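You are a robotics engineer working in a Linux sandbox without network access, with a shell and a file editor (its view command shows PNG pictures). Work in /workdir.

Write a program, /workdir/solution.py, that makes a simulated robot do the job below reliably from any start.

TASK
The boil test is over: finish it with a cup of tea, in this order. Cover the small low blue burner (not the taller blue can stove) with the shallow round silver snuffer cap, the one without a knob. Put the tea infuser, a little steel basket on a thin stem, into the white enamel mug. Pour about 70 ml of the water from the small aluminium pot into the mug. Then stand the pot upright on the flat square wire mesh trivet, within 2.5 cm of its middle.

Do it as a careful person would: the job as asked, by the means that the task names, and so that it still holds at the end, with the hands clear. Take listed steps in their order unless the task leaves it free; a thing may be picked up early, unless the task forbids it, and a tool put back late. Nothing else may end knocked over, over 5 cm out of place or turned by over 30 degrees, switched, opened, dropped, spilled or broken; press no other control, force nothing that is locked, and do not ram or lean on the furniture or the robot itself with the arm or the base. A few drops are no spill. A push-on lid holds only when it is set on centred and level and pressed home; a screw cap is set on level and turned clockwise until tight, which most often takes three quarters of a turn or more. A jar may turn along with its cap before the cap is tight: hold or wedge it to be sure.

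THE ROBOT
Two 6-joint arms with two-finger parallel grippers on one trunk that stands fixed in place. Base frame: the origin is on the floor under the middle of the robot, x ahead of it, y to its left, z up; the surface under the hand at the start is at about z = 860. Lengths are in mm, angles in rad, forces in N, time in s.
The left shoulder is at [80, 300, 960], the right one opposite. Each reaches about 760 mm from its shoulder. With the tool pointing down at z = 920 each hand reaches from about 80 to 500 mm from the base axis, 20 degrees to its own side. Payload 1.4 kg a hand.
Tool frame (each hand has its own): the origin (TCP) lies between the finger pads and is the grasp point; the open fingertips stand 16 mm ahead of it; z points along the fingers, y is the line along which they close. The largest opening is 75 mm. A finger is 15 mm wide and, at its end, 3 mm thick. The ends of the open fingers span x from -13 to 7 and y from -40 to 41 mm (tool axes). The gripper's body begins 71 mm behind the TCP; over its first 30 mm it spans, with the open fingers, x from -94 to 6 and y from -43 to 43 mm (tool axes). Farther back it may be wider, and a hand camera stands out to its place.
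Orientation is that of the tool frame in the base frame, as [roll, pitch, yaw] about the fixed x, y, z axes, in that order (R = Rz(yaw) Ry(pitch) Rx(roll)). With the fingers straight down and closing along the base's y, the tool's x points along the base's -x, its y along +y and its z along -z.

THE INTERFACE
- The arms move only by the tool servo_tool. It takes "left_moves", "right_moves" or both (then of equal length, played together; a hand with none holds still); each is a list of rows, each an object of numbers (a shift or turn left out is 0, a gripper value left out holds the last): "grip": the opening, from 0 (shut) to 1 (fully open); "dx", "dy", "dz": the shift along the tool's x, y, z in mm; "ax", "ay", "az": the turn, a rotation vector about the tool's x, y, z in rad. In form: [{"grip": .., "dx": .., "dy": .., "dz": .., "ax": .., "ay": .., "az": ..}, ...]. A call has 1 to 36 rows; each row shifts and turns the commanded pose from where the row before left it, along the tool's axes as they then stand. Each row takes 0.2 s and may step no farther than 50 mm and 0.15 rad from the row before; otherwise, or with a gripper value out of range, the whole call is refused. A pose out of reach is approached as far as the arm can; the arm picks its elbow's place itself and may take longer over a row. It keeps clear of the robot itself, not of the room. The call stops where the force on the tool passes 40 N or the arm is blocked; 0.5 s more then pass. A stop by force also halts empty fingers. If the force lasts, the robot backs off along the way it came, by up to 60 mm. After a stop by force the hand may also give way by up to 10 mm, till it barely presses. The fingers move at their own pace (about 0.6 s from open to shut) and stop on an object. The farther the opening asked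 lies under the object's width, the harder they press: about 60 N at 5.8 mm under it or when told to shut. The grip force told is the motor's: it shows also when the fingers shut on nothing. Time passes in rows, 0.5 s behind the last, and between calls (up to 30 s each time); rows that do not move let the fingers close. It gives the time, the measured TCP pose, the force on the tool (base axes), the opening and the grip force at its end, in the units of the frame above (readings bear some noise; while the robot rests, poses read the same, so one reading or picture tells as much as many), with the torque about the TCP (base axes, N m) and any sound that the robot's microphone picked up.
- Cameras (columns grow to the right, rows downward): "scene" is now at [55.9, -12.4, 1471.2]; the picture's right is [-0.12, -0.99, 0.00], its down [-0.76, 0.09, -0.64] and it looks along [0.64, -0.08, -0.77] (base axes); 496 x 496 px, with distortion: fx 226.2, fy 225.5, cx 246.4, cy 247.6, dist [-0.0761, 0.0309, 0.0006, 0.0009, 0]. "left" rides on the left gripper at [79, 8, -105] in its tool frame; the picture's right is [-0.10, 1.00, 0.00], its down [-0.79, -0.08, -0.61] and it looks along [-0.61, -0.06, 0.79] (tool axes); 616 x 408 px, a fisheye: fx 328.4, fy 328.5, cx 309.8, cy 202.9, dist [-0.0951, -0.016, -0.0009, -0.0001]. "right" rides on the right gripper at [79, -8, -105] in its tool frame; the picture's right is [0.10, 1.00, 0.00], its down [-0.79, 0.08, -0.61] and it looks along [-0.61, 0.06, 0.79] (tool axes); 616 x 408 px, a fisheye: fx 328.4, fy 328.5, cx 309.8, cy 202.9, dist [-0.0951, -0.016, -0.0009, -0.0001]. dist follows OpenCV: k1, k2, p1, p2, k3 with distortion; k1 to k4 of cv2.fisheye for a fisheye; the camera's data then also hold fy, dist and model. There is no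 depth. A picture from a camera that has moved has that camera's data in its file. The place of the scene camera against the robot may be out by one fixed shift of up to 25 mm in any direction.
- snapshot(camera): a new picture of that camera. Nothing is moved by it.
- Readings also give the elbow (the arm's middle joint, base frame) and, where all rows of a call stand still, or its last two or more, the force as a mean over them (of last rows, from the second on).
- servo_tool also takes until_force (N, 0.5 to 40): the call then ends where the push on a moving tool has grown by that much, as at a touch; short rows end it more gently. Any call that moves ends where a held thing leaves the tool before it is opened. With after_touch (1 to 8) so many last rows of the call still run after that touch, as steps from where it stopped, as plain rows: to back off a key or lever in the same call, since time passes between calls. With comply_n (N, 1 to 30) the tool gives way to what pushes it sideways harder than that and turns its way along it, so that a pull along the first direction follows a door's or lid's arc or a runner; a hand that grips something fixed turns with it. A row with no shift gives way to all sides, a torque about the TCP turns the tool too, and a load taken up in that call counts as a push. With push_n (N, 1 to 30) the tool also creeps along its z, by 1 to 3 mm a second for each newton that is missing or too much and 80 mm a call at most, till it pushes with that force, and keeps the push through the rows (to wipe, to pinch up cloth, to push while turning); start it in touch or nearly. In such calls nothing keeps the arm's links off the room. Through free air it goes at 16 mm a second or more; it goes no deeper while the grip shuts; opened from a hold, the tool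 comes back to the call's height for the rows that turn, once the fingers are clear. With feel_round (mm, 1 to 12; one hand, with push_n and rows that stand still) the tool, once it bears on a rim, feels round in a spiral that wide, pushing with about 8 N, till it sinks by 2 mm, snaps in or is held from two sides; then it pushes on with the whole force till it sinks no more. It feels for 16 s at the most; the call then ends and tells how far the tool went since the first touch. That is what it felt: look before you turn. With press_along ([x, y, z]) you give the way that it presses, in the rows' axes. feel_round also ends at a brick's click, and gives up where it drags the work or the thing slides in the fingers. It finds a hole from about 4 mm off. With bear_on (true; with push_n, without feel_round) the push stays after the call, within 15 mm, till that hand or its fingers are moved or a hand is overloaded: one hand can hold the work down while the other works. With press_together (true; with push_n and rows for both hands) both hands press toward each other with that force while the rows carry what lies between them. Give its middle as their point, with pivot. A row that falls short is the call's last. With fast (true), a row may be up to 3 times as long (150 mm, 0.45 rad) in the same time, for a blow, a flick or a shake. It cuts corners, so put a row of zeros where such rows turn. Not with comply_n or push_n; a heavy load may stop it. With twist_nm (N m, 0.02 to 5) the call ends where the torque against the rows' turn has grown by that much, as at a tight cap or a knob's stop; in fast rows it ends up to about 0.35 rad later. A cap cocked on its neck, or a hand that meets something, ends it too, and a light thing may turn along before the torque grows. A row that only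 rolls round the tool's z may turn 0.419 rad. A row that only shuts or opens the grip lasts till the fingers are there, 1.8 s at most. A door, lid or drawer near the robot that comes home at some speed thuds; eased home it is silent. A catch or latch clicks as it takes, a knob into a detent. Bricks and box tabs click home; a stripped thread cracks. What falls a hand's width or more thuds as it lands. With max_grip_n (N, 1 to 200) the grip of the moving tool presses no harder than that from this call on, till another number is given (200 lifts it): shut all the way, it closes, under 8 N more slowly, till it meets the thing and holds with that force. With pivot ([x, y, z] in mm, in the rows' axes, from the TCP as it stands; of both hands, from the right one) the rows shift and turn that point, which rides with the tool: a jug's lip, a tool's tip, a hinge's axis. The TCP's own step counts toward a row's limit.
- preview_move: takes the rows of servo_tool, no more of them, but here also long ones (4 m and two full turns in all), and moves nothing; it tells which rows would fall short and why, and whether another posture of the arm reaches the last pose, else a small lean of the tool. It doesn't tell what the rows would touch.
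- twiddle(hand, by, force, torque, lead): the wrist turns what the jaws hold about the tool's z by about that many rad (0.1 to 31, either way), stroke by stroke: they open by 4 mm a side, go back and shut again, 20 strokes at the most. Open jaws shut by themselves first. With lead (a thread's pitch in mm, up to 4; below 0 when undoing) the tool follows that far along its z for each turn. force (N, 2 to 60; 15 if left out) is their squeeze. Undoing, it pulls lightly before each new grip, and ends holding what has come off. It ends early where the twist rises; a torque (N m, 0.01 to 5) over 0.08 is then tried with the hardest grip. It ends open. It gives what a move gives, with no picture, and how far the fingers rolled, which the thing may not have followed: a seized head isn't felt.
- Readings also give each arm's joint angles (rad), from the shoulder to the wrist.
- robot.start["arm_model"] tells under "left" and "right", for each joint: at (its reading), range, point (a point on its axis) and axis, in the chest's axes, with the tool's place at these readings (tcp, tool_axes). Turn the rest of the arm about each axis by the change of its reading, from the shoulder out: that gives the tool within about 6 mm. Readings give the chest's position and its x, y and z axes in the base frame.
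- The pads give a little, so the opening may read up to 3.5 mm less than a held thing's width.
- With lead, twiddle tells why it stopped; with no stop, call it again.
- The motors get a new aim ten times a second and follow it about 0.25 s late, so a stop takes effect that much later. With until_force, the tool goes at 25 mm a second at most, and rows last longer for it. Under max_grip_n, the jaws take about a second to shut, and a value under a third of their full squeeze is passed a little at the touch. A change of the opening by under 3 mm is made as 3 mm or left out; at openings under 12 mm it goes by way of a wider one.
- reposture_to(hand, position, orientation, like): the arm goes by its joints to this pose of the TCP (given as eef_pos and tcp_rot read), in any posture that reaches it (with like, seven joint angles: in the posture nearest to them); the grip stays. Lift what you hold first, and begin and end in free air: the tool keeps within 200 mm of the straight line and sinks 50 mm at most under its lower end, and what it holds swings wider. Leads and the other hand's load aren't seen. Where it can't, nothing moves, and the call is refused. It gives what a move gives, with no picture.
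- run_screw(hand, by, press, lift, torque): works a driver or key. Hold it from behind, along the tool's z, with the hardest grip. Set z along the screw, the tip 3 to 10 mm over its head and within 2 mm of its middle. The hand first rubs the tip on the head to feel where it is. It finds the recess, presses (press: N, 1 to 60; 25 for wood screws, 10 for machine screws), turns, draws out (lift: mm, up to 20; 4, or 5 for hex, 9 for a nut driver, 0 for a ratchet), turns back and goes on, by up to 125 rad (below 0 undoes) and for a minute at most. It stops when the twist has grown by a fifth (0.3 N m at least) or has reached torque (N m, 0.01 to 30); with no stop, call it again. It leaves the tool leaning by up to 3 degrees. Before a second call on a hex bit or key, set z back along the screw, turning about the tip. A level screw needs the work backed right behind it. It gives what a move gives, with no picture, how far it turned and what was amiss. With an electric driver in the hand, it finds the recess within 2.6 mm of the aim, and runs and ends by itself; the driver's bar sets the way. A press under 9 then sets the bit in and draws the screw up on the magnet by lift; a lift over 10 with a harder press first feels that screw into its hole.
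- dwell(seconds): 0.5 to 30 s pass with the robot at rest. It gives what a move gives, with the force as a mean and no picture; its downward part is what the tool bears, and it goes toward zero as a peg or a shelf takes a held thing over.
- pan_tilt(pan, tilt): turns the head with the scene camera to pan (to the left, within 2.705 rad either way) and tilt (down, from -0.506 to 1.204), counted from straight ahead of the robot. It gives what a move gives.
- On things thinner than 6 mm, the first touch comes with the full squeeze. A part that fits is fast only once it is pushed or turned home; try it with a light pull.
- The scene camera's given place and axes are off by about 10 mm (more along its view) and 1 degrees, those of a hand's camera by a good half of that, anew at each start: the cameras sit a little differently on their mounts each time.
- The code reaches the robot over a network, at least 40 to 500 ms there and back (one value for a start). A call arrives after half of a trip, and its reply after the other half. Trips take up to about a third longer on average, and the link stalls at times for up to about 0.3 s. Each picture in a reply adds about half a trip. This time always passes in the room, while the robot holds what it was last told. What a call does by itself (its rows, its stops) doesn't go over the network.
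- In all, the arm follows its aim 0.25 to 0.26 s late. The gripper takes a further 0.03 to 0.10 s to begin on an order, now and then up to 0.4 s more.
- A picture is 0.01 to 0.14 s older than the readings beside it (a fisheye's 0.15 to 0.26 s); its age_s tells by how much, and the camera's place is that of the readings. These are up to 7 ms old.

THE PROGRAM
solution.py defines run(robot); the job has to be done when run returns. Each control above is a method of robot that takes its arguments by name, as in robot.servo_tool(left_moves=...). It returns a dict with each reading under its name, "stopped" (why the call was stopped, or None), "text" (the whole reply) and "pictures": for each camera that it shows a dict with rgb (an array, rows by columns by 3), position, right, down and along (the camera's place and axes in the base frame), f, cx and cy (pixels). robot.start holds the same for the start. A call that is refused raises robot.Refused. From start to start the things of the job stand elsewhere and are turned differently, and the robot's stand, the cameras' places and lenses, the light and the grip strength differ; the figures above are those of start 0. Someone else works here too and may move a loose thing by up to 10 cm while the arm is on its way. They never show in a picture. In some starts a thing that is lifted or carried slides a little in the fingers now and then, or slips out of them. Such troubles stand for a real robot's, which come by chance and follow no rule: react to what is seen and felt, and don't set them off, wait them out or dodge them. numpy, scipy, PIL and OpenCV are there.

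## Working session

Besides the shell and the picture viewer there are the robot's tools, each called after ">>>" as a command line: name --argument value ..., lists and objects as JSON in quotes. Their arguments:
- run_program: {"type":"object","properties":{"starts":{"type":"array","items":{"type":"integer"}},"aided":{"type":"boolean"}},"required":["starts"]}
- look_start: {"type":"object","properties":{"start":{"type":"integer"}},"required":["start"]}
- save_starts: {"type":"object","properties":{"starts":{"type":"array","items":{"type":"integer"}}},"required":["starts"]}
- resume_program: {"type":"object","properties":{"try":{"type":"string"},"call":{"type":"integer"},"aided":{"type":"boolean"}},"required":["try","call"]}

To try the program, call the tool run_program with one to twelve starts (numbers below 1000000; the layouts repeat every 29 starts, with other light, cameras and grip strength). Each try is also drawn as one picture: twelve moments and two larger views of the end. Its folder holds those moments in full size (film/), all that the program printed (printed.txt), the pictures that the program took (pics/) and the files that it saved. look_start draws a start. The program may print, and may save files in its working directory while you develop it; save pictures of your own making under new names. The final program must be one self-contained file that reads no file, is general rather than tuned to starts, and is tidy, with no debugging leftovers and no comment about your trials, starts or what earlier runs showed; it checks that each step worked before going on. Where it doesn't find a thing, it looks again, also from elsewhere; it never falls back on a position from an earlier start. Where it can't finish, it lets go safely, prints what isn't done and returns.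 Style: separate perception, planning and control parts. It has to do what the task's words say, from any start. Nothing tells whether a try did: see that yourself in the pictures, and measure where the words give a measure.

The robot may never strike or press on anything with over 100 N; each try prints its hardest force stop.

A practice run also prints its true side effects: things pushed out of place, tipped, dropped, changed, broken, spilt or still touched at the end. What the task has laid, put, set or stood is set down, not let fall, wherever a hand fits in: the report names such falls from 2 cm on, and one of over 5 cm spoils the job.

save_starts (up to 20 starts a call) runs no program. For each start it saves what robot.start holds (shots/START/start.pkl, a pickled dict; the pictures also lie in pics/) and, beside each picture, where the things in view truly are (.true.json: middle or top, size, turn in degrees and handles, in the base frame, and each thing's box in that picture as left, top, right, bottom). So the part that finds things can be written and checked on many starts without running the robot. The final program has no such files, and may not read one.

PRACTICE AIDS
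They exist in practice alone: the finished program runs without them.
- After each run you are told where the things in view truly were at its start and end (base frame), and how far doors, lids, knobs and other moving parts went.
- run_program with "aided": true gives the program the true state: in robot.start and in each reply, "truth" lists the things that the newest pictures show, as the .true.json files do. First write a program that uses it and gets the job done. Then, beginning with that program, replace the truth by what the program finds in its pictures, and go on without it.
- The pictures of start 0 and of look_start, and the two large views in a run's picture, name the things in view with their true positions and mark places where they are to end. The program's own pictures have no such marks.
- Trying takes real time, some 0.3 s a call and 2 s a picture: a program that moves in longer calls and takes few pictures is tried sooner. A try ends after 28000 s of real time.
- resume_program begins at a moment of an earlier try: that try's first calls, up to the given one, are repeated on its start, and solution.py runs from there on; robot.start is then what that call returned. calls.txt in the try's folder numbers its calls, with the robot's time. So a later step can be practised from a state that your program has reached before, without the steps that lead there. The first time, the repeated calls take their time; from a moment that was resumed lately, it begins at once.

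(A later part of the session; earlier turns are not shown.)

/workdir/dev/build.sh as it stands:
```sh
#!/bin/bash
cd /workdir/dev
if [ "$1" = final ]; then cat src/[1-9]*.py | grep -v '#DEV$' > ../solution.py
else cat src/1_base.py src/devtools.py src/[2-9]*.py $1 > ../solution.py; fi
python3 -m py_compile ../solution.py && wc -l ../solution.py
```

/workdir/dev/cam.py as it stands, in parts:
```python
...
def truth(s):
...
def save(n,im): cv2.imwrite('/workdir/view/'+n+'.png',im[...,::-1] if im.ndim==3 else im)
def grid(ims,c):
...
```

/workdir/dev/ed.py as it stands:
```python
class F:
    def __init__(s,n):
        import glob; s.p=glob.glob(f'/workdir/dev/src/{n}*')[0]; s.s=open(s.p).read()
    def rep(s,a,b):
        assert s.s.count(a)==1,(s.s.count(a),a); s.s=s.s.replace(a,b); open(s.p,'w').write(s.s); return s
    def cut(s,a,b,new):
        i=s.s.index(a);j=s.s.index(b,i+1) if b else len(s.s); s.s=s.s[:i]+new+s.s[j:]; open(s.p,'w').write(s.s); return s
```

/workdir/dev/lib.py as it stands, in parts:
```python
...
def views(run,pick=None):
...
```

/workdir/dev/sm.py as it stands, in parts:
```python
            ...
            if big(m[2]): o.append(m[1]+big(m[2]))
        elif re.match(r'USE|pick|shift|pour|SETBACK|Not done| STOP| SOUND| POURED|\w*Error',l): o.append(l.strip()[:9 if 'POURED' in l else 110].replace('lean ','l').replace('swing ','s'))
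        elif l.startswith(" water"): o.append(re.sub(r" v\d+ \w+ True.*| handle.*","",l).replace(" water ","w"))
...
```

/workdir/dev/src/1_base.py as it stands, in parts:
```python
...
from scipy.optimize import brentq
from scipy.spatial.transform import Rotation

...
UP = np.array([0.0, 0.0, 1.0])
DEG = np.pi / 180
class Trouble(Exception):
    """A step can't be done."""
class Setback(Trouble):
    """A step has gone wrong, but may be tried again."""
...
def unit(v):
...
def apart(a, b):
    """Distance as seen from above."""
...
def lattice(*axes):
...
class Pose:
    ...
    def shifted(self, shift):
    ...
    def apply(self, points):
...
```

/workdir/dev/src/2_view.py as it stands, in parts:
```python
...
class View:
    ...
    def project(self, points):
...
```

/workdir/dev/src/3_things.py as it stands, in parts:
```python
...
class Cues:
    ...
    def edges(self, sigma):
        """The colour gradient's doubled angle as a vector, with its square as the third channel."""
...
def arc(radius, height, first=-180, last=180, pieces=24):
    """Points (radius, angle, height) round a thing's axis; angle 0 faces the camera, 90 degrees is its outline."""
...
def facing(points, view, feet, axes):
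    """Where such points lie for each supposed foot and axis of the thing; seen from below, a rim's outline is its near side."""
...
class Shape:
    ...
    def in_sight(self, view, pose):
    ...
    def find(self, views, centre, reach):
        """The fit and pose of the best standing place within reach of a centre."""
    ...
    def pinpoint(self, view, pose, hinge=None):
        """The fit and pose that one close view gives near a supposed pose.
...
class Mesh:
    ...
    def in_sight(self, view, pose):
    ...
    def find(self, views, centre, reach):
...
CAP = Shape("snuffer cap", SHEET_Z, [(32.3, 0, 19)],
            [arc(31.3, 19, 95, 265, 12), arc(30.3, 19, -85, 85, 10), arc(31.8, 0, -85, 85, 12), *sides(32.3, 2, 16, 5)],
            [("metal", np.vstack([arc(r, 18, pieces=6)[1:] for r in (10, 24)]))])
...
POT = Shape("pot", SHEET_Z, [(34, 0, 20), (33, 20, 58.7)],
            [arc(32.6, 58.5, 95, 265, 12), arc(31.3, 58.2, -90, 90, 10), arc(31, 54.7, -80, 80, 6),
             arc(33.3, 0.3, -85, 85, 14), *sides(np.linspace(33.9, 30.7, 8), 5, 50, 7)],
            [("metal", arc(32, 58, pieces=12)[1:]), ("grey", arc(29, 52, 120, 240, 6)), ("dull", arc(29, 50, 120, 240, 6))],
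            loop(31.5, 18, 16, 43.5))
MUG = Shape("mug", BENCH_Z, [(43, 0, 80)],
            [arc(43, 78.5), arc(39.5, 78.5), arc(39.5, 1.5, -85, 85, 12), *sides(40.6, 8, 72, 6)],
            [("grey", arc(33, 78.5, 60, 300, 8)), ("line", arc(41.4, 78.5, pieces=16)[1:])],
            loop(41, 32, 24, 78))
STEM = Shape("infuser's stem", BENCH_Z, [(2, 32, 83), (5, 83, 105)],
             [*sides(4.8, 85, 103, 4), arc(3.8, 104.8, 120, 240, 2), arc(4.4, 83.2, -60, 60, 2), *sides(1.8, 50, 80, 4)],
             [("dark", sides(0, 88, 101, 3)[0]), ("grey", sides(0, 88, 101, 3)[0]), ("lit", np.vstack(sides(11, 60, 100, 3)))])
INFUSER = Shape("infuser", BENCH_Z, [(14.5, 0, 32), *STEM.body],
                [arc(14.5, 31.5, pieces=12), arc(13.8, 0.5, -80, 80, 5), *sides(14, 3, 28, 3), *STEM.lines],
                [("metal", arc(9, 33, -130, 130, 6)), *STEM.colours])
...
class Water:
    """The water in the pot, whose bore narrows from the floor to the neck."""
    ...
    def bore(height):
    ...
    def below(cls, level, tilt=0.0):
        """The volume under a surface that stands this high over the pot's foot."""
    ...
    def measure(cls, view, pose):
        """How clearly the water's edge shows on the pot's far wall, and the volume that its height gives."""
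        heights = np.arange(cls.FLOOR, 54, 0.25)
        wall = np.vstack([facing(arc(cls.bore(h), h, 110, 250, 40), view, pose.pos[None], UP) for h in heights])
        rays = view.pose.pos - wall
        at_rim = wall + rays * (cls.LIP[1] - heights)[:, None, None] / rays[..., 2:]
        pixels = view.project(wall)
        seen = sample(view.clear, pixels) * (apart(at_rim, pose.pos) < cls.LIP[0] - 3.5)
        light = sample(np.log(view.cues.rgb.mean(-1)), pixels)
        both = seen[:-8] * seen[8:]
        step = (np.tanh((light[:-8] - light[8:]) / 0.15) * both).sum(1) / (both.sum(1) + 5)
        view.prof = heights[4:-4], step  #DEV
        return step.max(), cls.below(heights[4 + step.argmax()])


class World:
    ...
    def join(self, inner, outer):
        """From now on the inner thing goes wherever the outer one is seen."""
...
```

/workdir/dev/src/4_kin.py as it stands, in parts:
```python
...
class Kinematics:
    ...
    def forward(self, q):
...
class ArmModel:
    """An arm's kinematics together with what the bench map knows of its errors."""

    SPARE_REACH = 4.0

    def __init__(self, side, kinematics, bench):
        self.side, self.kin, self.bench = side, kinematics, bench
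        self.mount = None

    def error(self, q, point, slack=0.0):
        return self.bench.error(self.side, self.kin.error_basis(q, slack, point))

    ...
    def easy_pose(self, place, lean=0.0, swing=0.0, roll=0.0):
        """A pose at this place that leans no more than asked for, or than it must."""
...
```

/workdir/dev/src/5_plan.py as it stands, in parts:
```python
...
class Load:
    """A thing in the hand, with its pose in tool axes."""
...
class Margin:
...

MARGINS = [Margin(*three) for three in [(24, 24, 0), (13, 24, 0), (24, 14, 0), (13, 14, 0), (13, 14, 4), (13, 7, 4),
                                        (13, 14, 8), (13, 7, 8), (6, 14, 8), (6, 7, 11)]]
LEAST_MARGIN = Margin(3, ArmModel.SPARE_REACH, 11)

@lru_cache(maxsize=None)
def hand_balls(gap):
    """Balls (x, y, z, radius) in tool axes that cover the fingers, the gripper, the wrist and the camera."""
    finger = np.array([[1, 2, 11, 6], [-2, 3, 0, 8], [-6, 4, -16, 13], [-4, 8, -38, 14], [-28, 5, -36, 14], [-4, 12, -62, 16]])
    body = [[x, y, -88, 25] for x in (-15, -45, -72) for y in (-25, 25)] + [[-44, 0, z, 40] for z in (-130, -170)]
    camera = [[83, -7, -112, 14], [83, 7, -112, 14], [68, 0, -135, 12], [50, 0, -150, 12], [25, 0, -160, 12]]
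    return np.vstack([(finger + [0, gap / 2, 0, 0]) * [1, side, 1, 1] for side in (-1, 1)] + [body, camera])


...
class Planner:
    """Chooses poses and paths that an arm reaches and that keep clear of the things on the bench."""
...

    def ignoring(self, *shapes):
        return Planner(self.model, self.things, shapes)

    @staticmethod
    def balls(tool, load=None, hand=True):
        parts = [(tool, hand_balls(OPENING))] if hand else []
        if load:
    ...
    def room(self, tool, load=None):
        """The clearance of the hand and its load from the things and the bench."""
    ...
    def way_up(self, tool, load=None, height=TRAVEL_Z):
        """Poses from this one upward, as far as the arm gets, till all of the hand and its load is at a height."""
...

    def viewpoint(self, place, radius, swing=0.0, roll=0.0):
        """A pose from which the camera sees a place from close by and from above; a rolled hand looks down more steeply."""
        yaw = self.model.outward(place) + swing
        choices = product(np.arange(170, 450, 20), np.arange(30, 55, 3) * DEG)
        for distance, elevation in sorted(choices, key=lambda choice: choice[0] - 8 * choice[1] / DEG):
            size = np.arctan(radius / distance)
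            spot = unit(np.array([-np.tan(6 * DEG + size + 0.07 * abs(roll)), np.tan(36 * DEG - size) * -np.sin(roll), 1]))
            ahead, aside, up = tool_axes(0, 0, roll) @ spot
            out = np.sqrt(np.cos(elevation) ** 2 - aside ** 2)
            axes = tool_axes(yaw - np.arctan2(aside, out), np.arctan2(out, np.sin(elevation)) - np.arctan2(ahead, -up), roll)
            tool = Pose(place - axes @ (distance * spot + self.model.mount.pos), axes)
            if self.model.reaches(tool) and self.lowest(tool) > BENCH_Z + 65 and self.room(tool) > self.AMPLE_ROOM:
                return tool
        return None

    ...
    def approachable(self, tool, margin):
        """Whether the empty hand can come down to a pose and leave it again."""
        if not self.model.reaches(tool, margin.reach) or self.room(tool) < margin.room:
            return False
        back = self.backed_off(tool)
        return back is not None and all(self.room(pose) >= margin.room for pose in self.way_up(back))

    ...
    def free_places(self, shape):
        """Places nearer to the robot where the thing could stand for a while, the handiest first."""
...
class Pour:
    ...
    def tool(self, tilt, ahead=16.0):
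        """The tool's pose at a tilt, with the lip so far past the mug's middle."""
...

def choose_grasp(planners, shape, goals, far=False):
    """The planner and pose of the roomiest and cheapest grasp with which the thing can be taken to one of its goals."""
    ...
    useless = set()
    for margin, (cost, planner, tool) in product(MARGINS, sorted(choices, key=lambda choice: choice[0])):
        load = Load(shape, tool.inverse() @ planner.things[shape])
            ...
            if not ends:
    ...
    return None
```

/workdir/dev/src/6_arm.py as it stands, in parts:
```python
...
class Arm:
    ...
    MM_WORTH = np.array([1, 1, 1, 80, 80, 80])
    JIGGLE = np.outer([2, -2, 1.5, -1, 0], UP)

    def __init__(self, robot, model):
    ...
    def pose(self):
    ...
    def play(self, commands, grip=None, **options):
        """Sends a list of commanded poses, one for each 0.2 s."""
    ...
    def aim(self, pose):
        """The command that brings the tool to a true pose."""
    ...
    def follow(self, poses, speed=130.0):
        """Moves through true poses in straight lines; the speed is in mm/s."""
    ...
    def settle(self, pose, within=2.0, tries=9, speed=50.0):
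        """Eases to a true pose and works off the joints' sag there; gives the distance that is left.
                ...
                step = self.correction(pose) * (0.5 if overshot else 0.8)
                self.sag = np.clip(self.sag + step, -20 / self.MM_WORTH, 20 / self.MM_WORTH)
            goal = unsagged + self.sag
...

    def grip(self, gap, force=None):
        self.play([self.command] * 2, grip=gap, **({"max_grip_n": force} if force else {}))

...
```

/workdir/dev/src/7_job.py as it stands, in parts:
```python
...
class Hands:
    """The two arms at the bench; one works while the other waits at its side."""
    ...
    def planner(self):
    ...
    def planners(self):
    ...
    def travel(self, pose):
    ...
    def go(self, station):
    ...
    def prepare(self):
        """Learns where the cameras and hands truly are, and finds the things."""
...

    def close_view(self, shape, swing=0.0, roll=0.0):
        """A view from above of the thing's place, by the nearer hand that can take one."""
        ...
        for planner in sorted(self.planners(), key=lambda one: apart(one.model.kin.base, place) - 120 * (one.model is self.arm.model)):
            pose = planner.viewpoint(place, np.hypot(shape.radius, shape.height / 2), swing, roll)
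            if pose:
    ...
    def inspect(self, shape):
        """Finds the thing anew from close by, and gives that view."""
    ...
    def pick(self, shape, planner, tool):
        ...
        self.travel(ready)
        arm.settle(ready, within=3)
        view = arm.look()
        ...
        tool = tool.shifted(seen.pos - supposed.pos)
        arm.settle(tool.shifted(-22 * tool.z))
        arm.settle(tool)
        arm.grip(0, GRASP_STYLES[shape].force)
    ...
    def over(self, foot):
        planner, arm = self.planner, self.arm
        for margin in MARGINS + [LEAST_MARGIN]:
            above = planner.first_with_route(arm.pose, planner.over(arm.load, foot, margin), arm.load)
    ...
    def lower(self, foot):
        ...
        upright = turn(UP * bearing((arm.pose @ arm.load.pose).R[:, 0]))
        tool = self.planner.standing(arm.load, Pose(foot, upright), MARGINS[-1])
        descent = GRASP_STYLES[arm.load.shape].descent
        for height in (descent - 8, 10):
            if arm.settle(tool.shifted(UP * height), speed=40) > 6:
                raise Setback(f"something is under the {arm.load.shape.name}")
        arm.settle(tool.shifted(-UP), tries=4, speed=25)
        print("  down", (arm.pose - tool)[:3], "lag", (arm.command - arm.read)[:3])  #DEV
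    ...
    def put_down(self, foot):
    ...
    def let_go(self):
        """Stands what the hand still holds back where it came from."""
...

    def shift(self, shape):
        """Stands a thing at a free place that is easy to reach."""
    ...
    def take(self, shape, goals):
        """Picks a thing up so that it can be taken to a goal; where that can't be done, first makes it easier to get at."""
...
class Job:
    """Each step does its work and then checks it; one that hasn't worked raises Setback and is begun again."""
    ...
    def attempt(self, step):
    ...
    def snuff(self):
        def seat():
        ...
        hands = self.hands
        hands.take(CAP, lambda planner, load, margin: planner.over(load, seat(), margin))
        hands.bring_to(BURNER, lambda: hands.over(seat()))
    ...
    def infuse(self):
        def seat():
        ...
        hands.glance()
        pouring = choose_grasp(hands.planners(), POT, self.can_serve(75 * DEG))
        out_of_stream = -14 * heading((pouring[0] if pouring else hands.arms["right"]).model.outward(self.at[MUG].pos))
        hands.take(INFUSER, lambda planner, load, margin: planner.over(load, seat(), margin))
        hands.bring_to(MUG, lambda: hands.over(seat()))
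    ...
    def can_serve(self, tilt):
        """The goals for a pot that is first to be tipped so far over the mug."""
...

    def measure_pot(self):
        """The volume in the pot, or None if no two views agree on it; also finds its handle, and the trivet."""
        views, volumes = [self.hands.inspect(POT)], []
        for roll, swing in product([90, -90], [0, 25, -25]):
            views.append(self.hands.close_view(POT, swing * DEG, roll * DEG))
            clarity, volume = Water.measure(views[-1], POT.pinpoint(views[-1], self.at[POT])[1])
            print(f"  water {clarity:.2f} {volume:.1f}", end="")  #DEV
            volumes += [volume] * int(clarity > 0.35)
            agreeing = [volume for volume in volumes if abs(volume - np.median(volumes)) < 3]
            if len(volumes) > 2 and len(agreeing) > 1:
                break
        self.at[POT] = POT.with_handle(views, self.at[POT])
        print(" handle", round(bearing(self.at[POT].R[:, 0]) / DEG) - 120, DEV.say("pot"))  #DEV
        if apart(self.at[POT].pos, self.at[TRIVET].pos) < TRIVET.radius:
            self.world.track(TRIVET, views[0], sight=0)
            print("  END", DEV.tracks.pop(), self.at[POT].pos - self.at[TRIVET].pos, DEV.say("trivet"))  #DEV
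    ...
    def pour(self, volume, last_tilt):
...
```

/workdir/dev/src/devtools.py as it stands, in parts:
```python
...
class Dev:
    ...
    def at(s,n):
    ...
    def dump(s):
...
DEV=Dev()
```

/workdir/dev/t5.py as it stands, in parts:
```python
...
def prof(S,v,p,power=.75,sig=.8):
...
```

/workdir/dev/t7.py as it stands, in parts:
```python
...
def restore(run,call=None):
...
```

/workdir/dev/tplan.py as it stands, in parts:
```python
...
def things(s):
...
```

View /workdir/view/a.png

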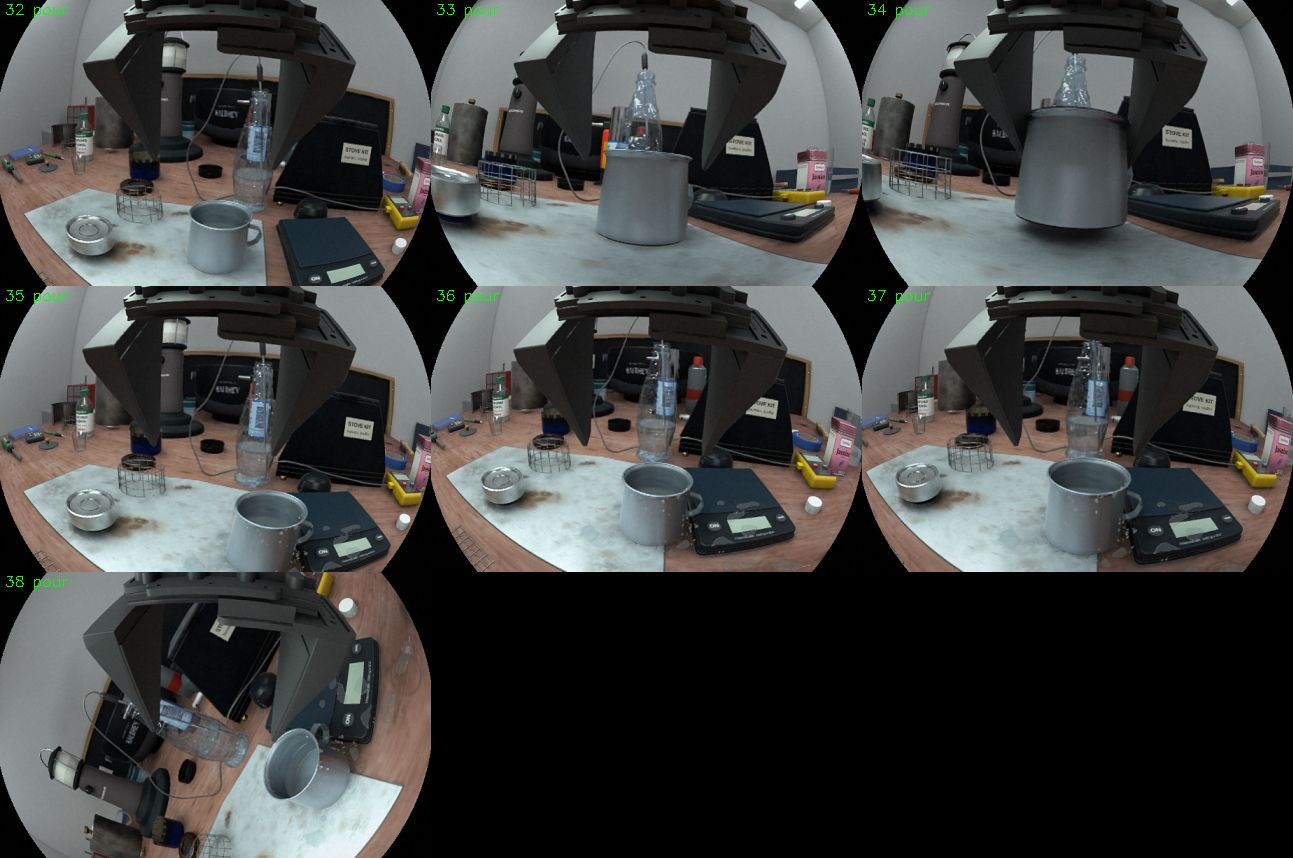

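```bash
cd /workdir/dev; cat > w1.py <<'E'
from t7 import *
# collect close views of the standing pot
OUT=[]
for run in sys.argv[1:]:
    for v in views(run,lambda i,d:d['tag']=='pour ' and not d.get('load')):
        t=v.truth['pot']
        S=pickle.load(open(glob.glob(f'/workdir/runs/{run}')[0]+'/states.pkl','rb'));d=S[min(v.call,max(S))]['at']['pot'];p=Pose(np.array(d[0]),np.array(d[1]))
        ray=v.pose.pos-p.apply(UP*30);el=np.arcsin(unit(ray)[2])/DEG
        if el<28 or np.linalg.norm(ray)>330 or POT.in_sight(v,p)<.7: continue
        fit,q=POT.pinpoint(v,p)
        OUT.append(dict(run=run,i=v.i,pos=q.pos,sup=p.pos,el=el,dist=np.linalg.norm(ray),fit=fit,centre=t['centre'],roll=round(np.arcsin(v.tool.R[2,1])/DEG)))
        print(run,v.i,round(el),round(np.linalg.norm(ray)),OUT[-1]['roll'],f'{fit:.2f}',(q.pos-p.pos).round(),t['centre'][:2],np.round(Water.measure(v,q),2))
pickle.dump(OUT,open('/tmp/wv.pkl','wb'))
E
python3 w1.py 022_start25 028_start4 028_start47 031_start8 031_start9 031_start20
```

```text
022_start25 31 31 253 0 0.69 [ 5.  2. -1.] [694.0, -59.0] [ 0.68 97.  ]
022_start25 32 29 286 0 0.68 [ 3.  1. -0.] [694.0, -59.0] [ 0.57 97.77]
022_start25 33 30 308 0 0.74 [-0.  0.  2.] [694.0, -59.0] [ 0.67 96.24]
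022_start25 34 29 248 0 0.69 [ 4.  2. -1.] [694.0, -59.0] [ 0.44 98.53]
022_start25 44 39 213 0 0.76 [ 2.  2. -2.] [546.0, 32.0] [ 0.19 45.49]
022_start25 45 39 235 0 0.81 [ 1.  3. -2.] [546.0, 32.0] [ 0.1  82.32]
022_start25 46 36 214 0 0.64 [ 1.  1. -0.] [546.0, 32.0] [ 0.09 98.53]
022_start25 47 38 215 0 0.80 [ 1.  2. -2.] [546.0, 32.0] [ 0.16 46.31]
022_start25 48 37 227 0 0.67 [-2. -0.  1.] [546.0, 32.0] [ 0.13 96.24]
022_start25 49 32 232 1 0.86 [-1.  2. -0.] [546.0, 32.0] [ 0.12 84.65]
022_start25 50 31 213 0 0.68 [ 0. -0.  0.] [546.0, 32.0] [  0.22 136.4 ]
028_start4 25 29 250 0 0.78 [ 1. -4. -0.] [720.0, -56.0] [ 0.59 99.3 ]
028_start4 26 43 223 64 0.70 [-0. -4.  0.] [720.0, -56.0] [ 0.41 90.08]
028_start4 27 33 274 81 0.77 [ 0. -4.  0.] [720.0, -56.0] [ 0.57 94.71]
028_start4 28 50 201 55 0.60 [-2. -4.  2.] [720.0, -56.0] [ 0.48 87.76]
028_start4 29 46 239 -62 0.62 [ 0. -4. -1.] [720.0, -56.0] [  0.56 102.34]
028_start4 30 29 250 -1 0.71 [ 1. -2.  0.] [720.0, -56.0] [ 0.61 97.77]
028_start4 40 46 214 0 0.72 [ 1.  0. -3.] [502.0, 38.0] [ 0.51 30.58]
028_start4 41 53 202 52 0.68 [ 0. -1. -1.] [502.0, 38.0] [ 0.34 22.17]
028_start4 42 47 231 62 0.72 [ 0.  0. -2.] [502.0, 38.0] [ 0.43 21.33]
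028_start4 43 54 208 53 0.64 [ 1. -1. -3.] [502.0, 38.0] [ 0.25 25.55]
028_start4 44 54 211 -53 0.71 [ 0. -2. -2.] [502.0, 38.0] [ 0.45 33.08]
028_start4 45 54 213 -53 0.72 [-0. -1. -2.] [502.0, 38.0] [ 0.24 35.58]
028_start4 46 48 222 -61 0.75 [ 1. -1. -3.] [502.0, 38.0] [ 0.39 35.58]
028_start47 29 30 215 0 0.71 [ 1.  1. -1.] [670.0, -31.0] [ 0.54 93.94]
028_start47 30 46 223 61 0.73 [-0.  1. -1.] [670.0, -31.0] [ 0.54 94.71]
028_start47 31 37 272 78 0.73 [ 1.  2. -2.] [670.0, -31.0] [ 0.54 91.63]
028_start47 32 53 204 52 0.74 [-1. -0. -1.] [670.0, -31.0] [ 0.45 97.  ]
028_start47 33 46 219 -61 0.75 [ 1.  1. -3.] [670.0, -31.0] [ 0.55 94.71]
028_start47 34 32 246 -1 0.73 [ 1.  0. -1.] [670.0, -31.0] [ 0.7  93.17]
028_start47 43 39 195 0 0.70 [ 3.  2. -3.] [551.0, 27.0] [  0.18 137.12]
028_start47 44 53 204 52 0.53 [-1. -3.  2.] [551.0, 27.0] [ 0.45 23.86]
028_start47 45 41 225 68 0.73 [ 2.  2. -2.] [551.0, 27.0] [ 0.29 23.86]
028_start47 46 54 208 53 0.62 [ 0. -1. -1.] [551.0, 27.0] [ 0.36 24.7 ]
028_start47 47 53 203 -52 0.55 [-0. -2. -0.] [551.0, 27.0] [ 0.58 28.9 ]
031_start8 25 30 313 0 0.64 [ 6.  1. -2.] [757.0, -93.0] [ 0.64 98.53]
031_start8 26 45 274 68 0.55 [ 3.  1. -1.] [757.0, -93.0] [ 0.44 86.21]
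031_start8 27 31 314 86 0.70 [1. 0. 0.] [757.0, -93.0] [ 0.54 99.3 ]
031_start8 28 47 221 61 0.67 [-1.  1.  2.] [757.0, -93.0] [ 0.39 88.54]
031_start8 29 29 305 1 0.67 [ 3.  1. -1.] [757.0, -93.0] [ 0.58 99.3 ]
031_start8 38 51 211 0 0.69 [ 1.  1. -5.] [493.0, -15.0] [ 0.66 30.58]
031_start8 39 53 204 52 0.62 [ 1.  1. -5.] [493.0, -15.0] [ 0.41 34.75]
031_start8 40 47 205 59 0.71 [ 0.  2. -4.] [493.0, -15.0] [ 0.36 28.9 ]
031_start8 41 53 208 53 0.72 [ 2. -0. -5.] [493.0, -15.0] [ 0.37 33.92]
031_start8 42 51 213 0 0.67 [ 2.  1. -5.] [493.0, -15.0] [ 0.7  30.58]
031_start8 51 51 208 0 0.70 [ 2.  2. -5.] [492.0, -15.0] [ 0.66 27.23]
031_start8 52 53 205 52 0.63 [ 1.  1. -4.] [492.0, -15.0] [ 0.34 30.58]
031_start8 53 51 230 58 0.72 [ 1.  3. -5.] [492.0, -15.0] [ 0.44 28.07]
031_start8 54 54 206 53 0.77 [ 2.  0. -5.] [492.0, -15.0] [ 0.33 29.74]
031_start8 55 54 210 -53 0.62 [ 1.  1. -5.] [492.0, -15.0] [ 0.56 29.74]
031_start8 56 55 211 -53 0.71 [ 1.  2. -5.] [492.0, -15.0] [ 0.6 28.9]
031_start9 25 44 278 72 0.67 [2. 0. 0.] [763.0, -85.0] [ 0.63 30.58]
031_start9 27 47 218 66 0.66 [ 0. -0.  1.] [763.0, -85.0] [ 0.73 28.9 ]
031_start9 28 29 322 0 0.63 [2. 0. 0.] [763.0, -85.0] [ 0.36 93.17]
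031_start9 32 33 255 0 0.66 [ 1.  0. -0.] [701.0, -123.0] [ 0.45 84.65]
031_start9 35 37 216 0 0.71 [-1. -0.  0.] [672.0, -174.0] [ 0.43 79.18]
031_start9 36 35 225 0 0.57 [3. 0. 0.] [672.0, -174.0] [ 0.54 85.43]
031_start9 37 33 193 0 0.69 [ 0. -1. -0.] [672.0, -174.0] [ 0.52 85.43]
031_start9 38 50 222 57 0.54 [-1. -1. -0.] [672.0, -174.0] [ 0.42 28.07]
031_start9 39 37 230 75 0.64 [ 1.  1. -2.] [672.0, -174.0] [ 0.51 81.53]
031_start9 40 53 203 52 0.58 [-3. -1.  2.] [672.0, -174.0] [ 0.6  23.02]
031_start9 41 53 240 -55 0.52 [-1. -2.  1.] [672.0, -174.0] [ 0.34 86.21]
031_start9 42 35 227 0 0.57 [ 1. -1. -0.] [672.0, -174.0] [ 0.52 85.43]
031_start9 51 51 218 0 0.64 [-0. -1.  1.] [501.0, -24.0] [0.66 7.7 ]
031_start9 52 53 205 52 0.55 [-0. -1.  2.] [501.0, -24.0] [0.41 5.99]
031_start9 53 51 234 58 0.65 [ 2.  3. -3.] [501.0, -24.0] [0.57 5.13]
031_start9 54 54 210 53 0.65 [-0.  0. -0.] [501.0, -24.0] [0.49 8.55]
031_start20 24 30 253 0 0.66 [ 2.  1. -0.] [697.0, -47.0] [ 0.63 94.71]
031_start20 25 43 221 65 0.63 [ 1.  0. -1.] [697.0, -47.0] [ 0.65 93.94]
031_start20 26 35 275 81 0.66 [ 2.  2. -1.] [697.0, -47.0] [ 0.64 90.86]
031_start20 27 49 200 56 0.72 [ 1. -1. -1.] [697.0, -47.0] [ 0.68 95.47]
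031_start20 28 29 246 0 0.71 [ 2.  1. -0.] [697.0, -47.0] [ 0.19 97.  ]
031_start20 36 30 260 0 0.72 [ 0.  0. -1.] [698.0, -47.0] [  0.12 130.6 ]
031_start20 37 30 254 0 0.71 [ 1.  0. -1.] [698.0, -47.0] [  0.14 133.5 ]
031_start20 38 45 231 65 0.70 [-1. -0. -1.] [698.0, -47.0] [ 0.54 17.09]
031_start20 39 31 257 84 0.66 [-1.  1. -1.] [698.0, -47.0] [  0.13 135.68]
031_start20 40 50 202 56 0.71 [-1. -1. -1.] [698.0, -47.0] [ 0.64 17.94]
031_start20 41 47 244 -63 0.70 [-0.  0. -2.] [698.0, -47.0] [ 0.62 15.39]
031_start20 42 28 245 -1 0.71 [ 1. -0. -0.] [698.0, -47.0] [  0.13 107.64]
031_start20 47 40 194 0 0.74 [ 2.  2. -2.] [545.0, 28.0] [  0.15 140.  ]
031_start20 48 53 202 52 0.60 [-2. -2.  1.] [545.0, 28.0] [ 0.53 19.64]
031_start20 49 43 233 69 0.80 [ 2.  2. -2.] [545.0, 28.0] [ 0.44 16.24]
031_start20 50 53 207 53 0.62 [-2. -1.  1.] [545.0, 28.0] [ 0.57 22.17]
```

```bash
cd /workdir/dev; cat >> lib.py <<'E'
def upright(v,P,mm,size=320,lines=(),label='',stretch=True):
    f=unit(P-v.pose.pos);r=unit(np.cross(f,UP));d=np.cross(f,r);t=np.linspace(-mm,mm,size)
    G=P+t[None,:,None]*r+t[:,None,None]*d
    im=cv2.remap(v.rgb,v.project(G).astype(np.float32),None,cv2.INTER_CUBIC)
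    if stretch: c=im[size//4:-size//4,size//4:-size//4];lo,hi=np.percentile(c,[.5,99.5]);im=(im-lo)/(hi-lo)*215+20
    im=np.clip(im,0,255).astype(np.uint8)
    for l in lines:
        q=np.asarray(l).reshape(-1,3)-v.pose.pos;q=q/(q@f)[:,None]*np.linalg.norm(P-v.pose.pos)
        for x,y in zip(q@r,q@d): cv2.circle(im,(int((x/mm+1)*(size-1)*4),int((y/mm+1)*(size-1)*4)),6,(0,255,0),-1,cv2.LINE_AA,3)
    cv2.putText(im,label,(4,14),0,.45,(255,255,0));return im
E
cat > w2.py <<'E'
from t7 import *
O={(d['run'],d['i']):d for d in pickle.load(open('/tmp/wv.pkl','rb'))};ims=[]
for run,ids in [('031_start8',[25,26,38,39,51,56]),('031_start9',[27,51,53]),('031_start20',[27,40,50])]:
    for v in views(run,lambda i,d:i in ids):
        d=O[run,v.i];p=Pose(d['pos'],np.eye(3));c,vol=Water.measure(v,p);h=v.prof[0][v.prof[1].argmax()]
        L=[facing(l,v,p.pos[None],UP) for l in POT.lines]+[facing(arc(Water.bore(h),h,150,210,2),v,p.pos[None],UP)]
        ims.append(upright(v,p.apply(UP*33),48,330,L,f"{run[9:]} v{v.i} el{d['el']:.0f} {vol:.0f}"))
save('a',grid(ims,4))
E
python3 w2.py
```

```text
(no output)
```

View /workdir/view/a.png

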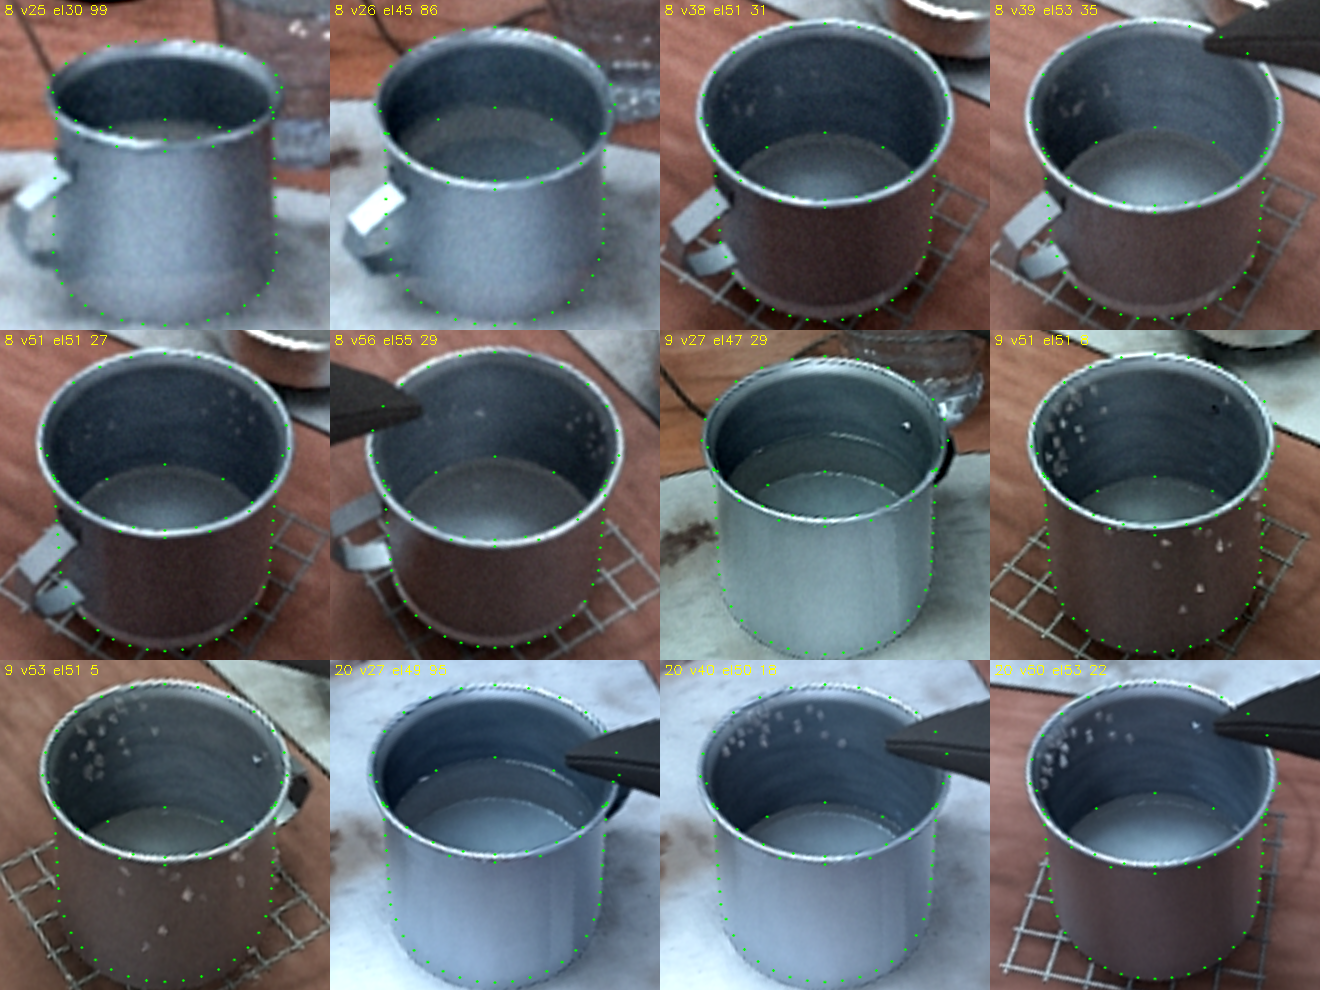

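```bash
cd /workdir/dev; cat > w3.py <<'E'
from t7 import *
from scipy.signal import find_peaks
O={(d['run'],d['i']):d for d in pickle.load(open('/tmp/wv.pkl','rb'))}
for run in dict.fromkeys(k[0] for k in O):
    o=[]
    for v in views(run,lambda i,d:(run,i) in O):
        d=O[run,v.i];p=Pose(d['pos'],np.eye(3));Water.measure(v,p);h,s=v.prof
        pk=find_peaks(s,height=.17,prominence=.1)[0]
        f=POT.find([v],d['sup']*[1,1,0]+UP*861.7,10)[1]
        o.append(f"e{d['el']:.0f}:"+','.join(f"{Water.below(h[i]):.0f}/{s[i]*100:.0f}" for i in pk[::-1])+f"({Water.measure(v,f)[1]:.0f})")
    print(run,*o)
E
python3 w3.py
```

```text
022_start25 e31:97/68(99) e29:98/57(98) e30:96/67(99) e29:99/44(100) e39:45/19(43) e39:(82) e36:(101) e38:(45) e37:(102) e32:(84) e31:136/22(136)
028_start4 e29:99/59(99) e43:90/41(89) e33:95/57(95) e50:101/40,88/48(91) e46:102/56,86/45(100) e29:98/61(99) e46:31/51(29) e53:22/34(21) e47:21/43(26) e54:26/25(22) e54:33/45(32) e54:36/24(29) e48:36/39,23/23(32)
028_start47 e30:136/28,94/54(93) e46:95/54,33/41(94) e37:92/54(90) e53:97/45,82/25,35/28(95) e46:95/55,83/23,36/24(96) e32:134/20,93/70(94) e39:137/18(139) e53:24/45,7/22(20) e41:37/18,24/29(26) e54:25/36(20) e53:29/58(22)
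031_start8 e30:99/64(102) e45:86/44(82) e31:99/54(99) e47:103/32,89/39(89) e29:99/58(103) e51:31/66(22) e53:35/41(26) e47:29/36(24) e53:34/37(33) e51:31/70(22) e51:27/66(19) e53:31/34(22) e51:28/44(22) e54:30/33(30) e54:30/56(24) e55:29/60(19)
031_start9 e44:91/46,78/24,31/63(29) e47:92/51,79/29,29/73(31) e29:93/36(95) e33:85/45(91) e37:79/43(79) e35:85/54(89) e33:85/52(84) e50:89/42,28/42(31) e37:82/51(83) e53:86/42,23/60(31) e53:86/34(93) e35:85/52(90) e51:8/66(9) e53:(4) e51:(8) e54:9/49(6)
031_start20 e30:132/18,95/63(97) e43:94/65,82/24,36/46(104) e35:91/64(95) e49:95/68,81/20,31/63(102) e29:97/19(98) e30:(130) e30:(133) e45:17/54(24) e31:(135) e50:18/64(24) e47:15/62(20) e28:(134) e40:(138) e53:20/53(17) e43:16/44(20) e53:22/57(19)
```

```bash
cd /workdir/dev; cat > t8.py <<'E'
from t7 import *
def state(run,call):
    S=pickle.load(open(glob.glob(f'/workdir/runs/{run}')[0]+'/states.pkl','rb'));d=S[call];M,W=restore(run,call);m=M[d['side']=='right']
    l=d['arms'][d['side']][2];P=lambda p:Pose(np.array(p[0]),np.array(p[1]));load=l and Load(BY[l[0]],P(l[1]))
    return m,W,load
if __name__=='__main__':
  for run in('031_start9','031_start8','031_start20','028_start4','028_start47'):
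    S=pickle.load(open(glob.glob(f'/workdir/runs/{run}')[0]+'/states.pkl','rb'))
    for l in pickle.load(open(f'../runs/{run}/lag.pkl','rb')):
        if l[4] and len(l[1])>10:
            m,W,load=state(run,l[5]-1);F=[]
            for q in l[1]: rd=m.kin.forward(q);F.append(((rd+m.error(q,rd.pos))@load.pose).pos)
            F=np.array(F)
            if np.linalg.norm(F[-1]-F[0])>40: print(run[9:],l[5],load.shape.name[:3],F[0,:2].round(),F[-1,:2].round(),(F[::3,2]-860).round().astype(int),round(F[-1,2]-860))
E
python3 t8.py
```

```text
9 62 snu [639. 122.] [636.  11.] [ 33  60  87 115 133 133 133 107  81  54] 46
9 103 inf [498. 124.] [ 319. -230.] [ 27  54  80 105 105 105 106 106 106 106 105  92] 92
9 113 inf [ 378. -218.] [ 378. -219.] [77 54 30 17 14] 15
9 198 pot [ 710. -117.] [ 355. -267.] [ 52  80 108 136 145 146 147 148 150 151 152 154] 155
9 251 pot [ 680. -168.] [ 379. -264.] [ 37  65  91 118 136 137 137 138 139 140 141 143] 144
9 276 pot [ 403. -199.] [471. -45.] [147 131 116 101  85  57] 47
8 107 inf [498. 217.] [ 384. -164.] [32 57 62 68 73 78 84 89 94 99] 101
8 120 inf [ 425. -231.] [ 425. -231.] [91 68 44 31 28] 29
8 165 pot [761. -97.] [ 409. -247.] [ 50  79 105 131 157 166 166 166 166 166 166 166] 166
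8 190 pot [ 449. -212.] [485. -31.] [147 133 118 104  90  66  37] 27
8 238 pot [503. -13.] [ 451. -187.] [ 41  68  94 121 124 127 130 133 136 140 143 146] 148
8 261 pot [ 434. -227.] [397. -83.] [159 156 153 150 148 145 142 139 136 133] 131
8 266 pot [408. -74.] [498. -16.] [119  95  71  41] 26
20 68 snu [719. 165.] [706.  66.] [41 66 69 72] 58
20 115 inf [474. 155.] [ 494. -214.] [27 52 57 63 68 74 79 84 89] 91
20 126 inf [ 555. -202.] [ 555. -202.] [75 52 28 15 12] 13
20 174 pot [708. -43.] [ 526. -253.] [ 51  80 109 137 166 167 168 168 168 168 166 142] 134
20 180 pot [ 523. -255.] [ 568. -215.] [127 151 152 127] 118
20 199 pot [ 580. -192.] [707. -46.] [173 160 147 133 120 106  92  78  61  37] 21
20 247 pot [705. -43.] [532.  21.] [30 55 55 55 55 55 27] 27
4 66 snu [626. 171.] [630.  39.] [38 56 58 61] 63
4 109 inf [383. 193.] [ 377. -168.] [ 26  54  80 106 106 106 106 106 106 106 106] 92
4 121 inf [ 437. -152.] [ 437. -152.] [83 59 36 22 19] 20
4 178 pot [725. -57.] [ 384. -147.] [ 38  65  94 123 151 161 161 161 160 160 161 161] 144
4 190 pot [ 403. -149.] [ 459. -127.] [136 161 161 144] 128
4 208 pot [ 465. -134.] [490.  24.] [157 139 121 103  81  52] 32
47 63 inf [603. 106.] [400.   0.] [21 48 56 64 71 79 86] 86
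47 68 inf [399.  -3.] [399.  -3.] [76 52 29 15 12] 13
47 96 snu [719. 186.] [672.  76.] [23 50 49 49 36] 36
47 145 inf [397.   7.] [ 490. -249.] [ 19  47  57  68  78  88  98 109] 109
47 156 inf [ 528. -245.] [ 528. -245.] [79 55 32 18 15] 16
47 200 pot [671. -23.] [ 499. -288.] [ 35  61  89 117 136 138 139 140 142 143 144] 144
47 221 pot [ 551. -224.] [519.   7.] [144 133 122 110  99  88  65] 46
```

```bash
cd /workdir/dev; python3 - <<'E'
from ed import F
F(1).rep('from scipy.spatial','from scipy.signal import find_peaks\nfrom scipy.spatial')
f=F(3)
f.rep('''        """How clearly the water's edge shows on the pot's far wall, and the volume that its height gives."""
        heights = np.arange(cls.FLOOR, 54, 0.25)''','''        """The volume that the water's edge on the pot's far wall gives, or None; edges below it are seen through the water."""
        heights = np.arange(cls.FLOOR, 46, 0.25)''')
f.rep('''        return step.max(), cls.below(heights[4 + step.argmax()])
''','''        edges = find_peaks(step, height=max(0.31, 0.55 * step.max()), prominence=0.1)[0]
        return cls.below(heights[4 + edges[-1]]) if len(edges) else None
''')
F(4).rep('SPARE_REACH = 4.0','SPARE_REACH = 8.0')
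f=F(5)
f.cut('MARGINS = [Margin','@lru_cache','''EASY = [Margin(24, 24, 0), Margin(13, 24, 0), Margin(24, 14, 0), Margin(13, 14, 0), Margin(13, 14, 4), Margin(13, 14, 8)]
TIGHT = [Margin(13, 9, 8), Margin(6, 14, 11), Margin(6, 9, 11)]
LEAST = Margin(3, ArmModel.SPARE_REACH, 11)


''')
f.rep('''for z in (-130, -170)]
''','''for z in (-130, -170)]
    racks = [[-2, y, -68, 12] for y in (-30, -10, 10, 30)]
''')
f.rep('[body, camera]','[body, racks, camera]')
f.rep('''        return back is not None and all(self.room(pose) >= margin.room for pose in self.way_up(back))''',
'''        return back is not None and all(self.room(pose) >= margin.room for pose in [tool + (back - tool) / 2] + self.way_up(back))''')
f.rep('''    def viewpoint(self, place, radius, swing=0.0, roll=0.0):''','''    def viewpoint(self, place, radius, swing=0.0, roll=0.0, steepest=55 * DEG):''')
f.rep('np.arange(30, 55, 3) * DEG)','np.arange(30 * DEG, steepest, 3 * DEG))')
f.rep('''    def ignoring(self, *shapes):
        return Planner(self.model, self.things, shapes)
''','''    def ignoring(self, *shapes):
        return Planner(self.model, self.things, shapes)

    def supposing(self, shape, foot):
        return Planner(self.model, {**self.things, shape: Pose(foot, self.things[shape].R)})
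''')
f.rep('def choose_grasp(planners, shape, goals, far=False):','''def goals_at(foot):
    return lambda planner, load, margin: planner.over(load, foot, margin)


def choose_grasp(planners, shape, goals, margins, far=False):''')
f.rep('product(MARGINS, sorted','product(margins, sorted')
f.s=f.s.rstrip('\n')+'''


def plan_taking(planners, shape, goals, movable):
    """What to pick up next and how, and the free place that it goes to if it is only moved to make the taking easier."""
    for margins in (EASY, EASY + TIGHT):
        choice = choose_grasp(planners, shape, goals, margins)
        if choice:
            return shape, choice, None
        for moved in movable:
            for foot in planners[0].free_places(moved)[:20:4]:
                if choose_grasp([planner.supposing(moved, foot) for planner in planners], shape, goals, margins[-1:]):
                    choice = choose_grasp(planners, moved, goals_at(foot), margins, far=True)
                    if choice:
                        return moved, choice, foot
    raise Trouble(f"the {shape.name} can't be taken to its place")


'''
open(f.p,'w').write(f.s)
f=F(6)
f.rep('''    JIGGLE = np.outer([2, -2, 1.5, -1, 0], UP)
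''','''    SAG_RANGE = np.array([[-20, -20, -16, -20, -20, -20], [20, 20, 28, 20, 20, 20]]) / MM_WORTH
    JIGGLE = np.outer([2, -2, 1.5, -1, 0], UP)
''')
f.rep('-20 / self.MM_WORTH, 20 / self.MM_WORTH)','*self.SAG_RANGE)')
f.rep('''    def grip(self, gap, force=None):
''','''    def arrive(self, pose, **options):
        if self.settle(pose, **options) > 7:
            raise Setback(f"something is in the way of the {self.side} hand")

    def grip(self, gap, force=None):
''')
f=F(7)
f.rep('def close_view(self, shape, swing=0.0, roll=0.0):','def close_view(self, shape, **angles):')
f.rep('shape.height / 2), swing, roll)','shape.height / 2), **angles)')
f.rep('arm.settle(ready, within=3)','arm.arrive(ready, within=3)')
f.rep('''        arm.settle(tool.shifted(-22 * tool.z))
        arm.settle(tool)''','''        arm.arrive(tool.shifted(-22 * tool.z))
        arm.arrive(tool)''')
f.rep('MARGINS + [LEAST_MARGIN]','EASY + TIGHT + [LEAST]').rep('MARGINS[-1]','TIGHT[-1]')
f.rep('''            if arm.settle(tool.shifted(UP * height), speed=40) > 6:
                raise Setback(f"something is under the {arm.load.shape.name}")
''','''            arm.arrive(tool.shifted(UP * height), speed=40)
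''')
f.cut('    def shift(self, shape):','# ====','''    def take(self, shape, goals, also_movable=()):
        """Picks a thing up so that it can be taken to a goal; where that is hard, first makes it easier to get at."""
        for moves_left in (2, 1, 0):
            self.inspect(shape)
            taken, choice, foot = plan_taking(self.planners(), shape, goals, [*also_movable, shape] if moves_left else [])
            if foot is not None: print("shift", taken.name, foot)  #DEV
            self.pick(taken, *choice)
            if foot is None:
                return
            self.put_down(foot)


''')
f.rep('hands.take(CAP, lambda planner, load, margin: planner.over(load, seat(), margin))','hands.take(CAP, goals_at(seat()), also_movable=[INFUSER])')
f.rep('hands.take(INFUSER, lambda planner, load, margin: planner.over(load, seat(), margin))','hands.take(INFUSER, goals_at(seat()))')
f.rep('self.can_serve(75 * DEG))','self.can_serve(75 * DEG), EASY)')
f.cut('    def measure_pot(self):','        self.at[POT] = POT.with_handle','''    def measure_pot(self):
        """The volume in the pot, or None if no two views agree on it; also finds its handle, and the trivet.

        A flat view gives the level best, but it takes a steep one to see the little that is left after a pour.
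        """
        steepest = (37 if self.before_pour is None and not self.poured else 55) * DEG
        views, volumes = [self.hands.inspect(POT)], []
        for swing, roll in product([0, 25 * DEG, -25 * DEG], [0, 90 * DEG, -90 * DEG]):
            views.append(self.hands.close_view(POT, swing=swing, roll=roll, steepest=steepest))
            volumes += filter(None, [Water.measure(views[-1], POT.pinpoint(views[-1], self.at[POT])[1])])
            agreeing = [volume for volume in volumes if abs(volume - np.median(volumes)) < 4]
            if len(volumes) > 2 and len(agreeing) > 1:
                break
        print("  water", len(views) - 1, np.round(volumes), end="")  #DEV
''')
E
grep -n "too far away" -B10 src/7_job.py | head -20; ./build.sh
```

```text
105-
106-    def close_view(self, shape, **angles):
107-        """A view from above of the thing's place, by the nearer hand that can take one."""
108-        place = self.world.at[shape].apply(UP * shape.height / 2)
109-        for planner in sorted(self.planners(), key=lambda one: apart(one.model.kin.base, place) - 120 * (one.model is self.arm.model)):
110-            pose = planner.viewpoint(place, np.hypot(shape.radius, shape.height / 2), **angles)
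111-            if pose:
112-                self.use(planner.model.side)
113-                self.travel(pose)
114-                return self.located_view()
115:        raise Trouble(f"the {shape.name} is too far away")
1904 ../solution.py
```

```bash
cd /workdir/dev; python3 - <<'E'
from ed import F
f=F(7)
f.rep('''        raise Trouble(f"the {shape.name} is too far away")
''','''        return None
''')
f.rep('by the nearer hand that can take one."""','by the nearer hand that can take one; None if neither can."""')
f.rep('''            view = self.close_view(shape)
''','''            view = self.close_view(shape)
            if view is None:
                raise Trouble(f"the {shape.name} is too far away")
''')
f.rep('''        views, volumes = [self.hands.inspect(POT)], []''','''        views, volumes, agreeing = [self.hands.inspect(POT)], [], []''')
f.cut('''        for swing, roll in product([0, 25 * DEG''','''            agreeing = [volume''','''        for view in filter(None, (self.hands.close_view(POT, swing=swing * DEG, roll=roll * DEG, steepest=steepest)
                                  for swing, roll in product([0, 25, -25], [0, 90, -90]))):
            views.append(view)
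            volumes += filter(None, [Water.measure(view, POT.pinpoint(view, self.at[POT])[1])])
''')
f.rep('TRIES = 6','TRIES = 8')
f.cut('''    try:
        job.hands.let_go()''','_run = run','''    for _ in range(3):
        try:
            job.hands.let_go()
            return job.hands.go(Hands.PARK)
        except (Trouble, robot.Refused) as trouble:
            print(f"The hands aren't clear yet ({trouble})")
''')
E
cat > x6.py <<'E'
def _run(robot):
    J=DEV.job=Job(robot);H=J.hands;H.prepare();arm=H.arm;W=J.world
    P=H.planner
    # how low can the camera go
    best=max(((P.room(Pose(t.pos+UP*40,t.R)),i,t) for i,t in enumerate(arm.model.easy_pose(np.array([x,y,940.]),75*DEG) for x in (520,560,600) for y in (-420,-380,-100,-60)) if t),key=lambda o:o[0])[2]
    lens=lambda t:t.apply(arm.model.mount.pos)[2]-860
    H.travel(best.shifted(UP*(40-lens(best))));arm.settle(best.shifted(UP*(26-lens(best))));o=[]
    for z in range(24,-3,-3):
        g=arm.aim(best.shifted(UP*(z-lens(best))));arm.play([g.shifted(s) for s in arm.JIGGLE]);o.append((z,round(lens(arm.pose),1),round(arm.pose.apply(P.LENS)[2]-860,1)))
    print('CAM',best.pos,o);arm.follow([best.shifted(UP*(60-lens(best)))])
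    W.at[STEM]=W.at[MUG];STEM.__dict__['body']=[(75,0,80)];W.joined[STEM]=CAP
    feet=lattice(np.arange(380,561,20),np.arange(-400,-100,20),[860.]);feet=feet[apart(feet,W.at[MUG].pos)>170]
    W.at[MUG]=Pose(min(feet,key=lambda f:apart(f,np.array([400,-330,0]))),np.eye(3));print('fake',W.at[MUG].pos)
    track=W.track;W.track=lambda s,v,**k: True if s is MUG else track(s,v,**k)
    H.confirm=lambda t:W.at[t]
    Job.TOO_LITTLE=20;DEV.tag='pour '
    J.attempt(J.serve)
E
./build.sh x6.py; sed -i 's/USE|pick/CAM|USE|pick/' sm.py
```

```text
1925 ../solution.py
```

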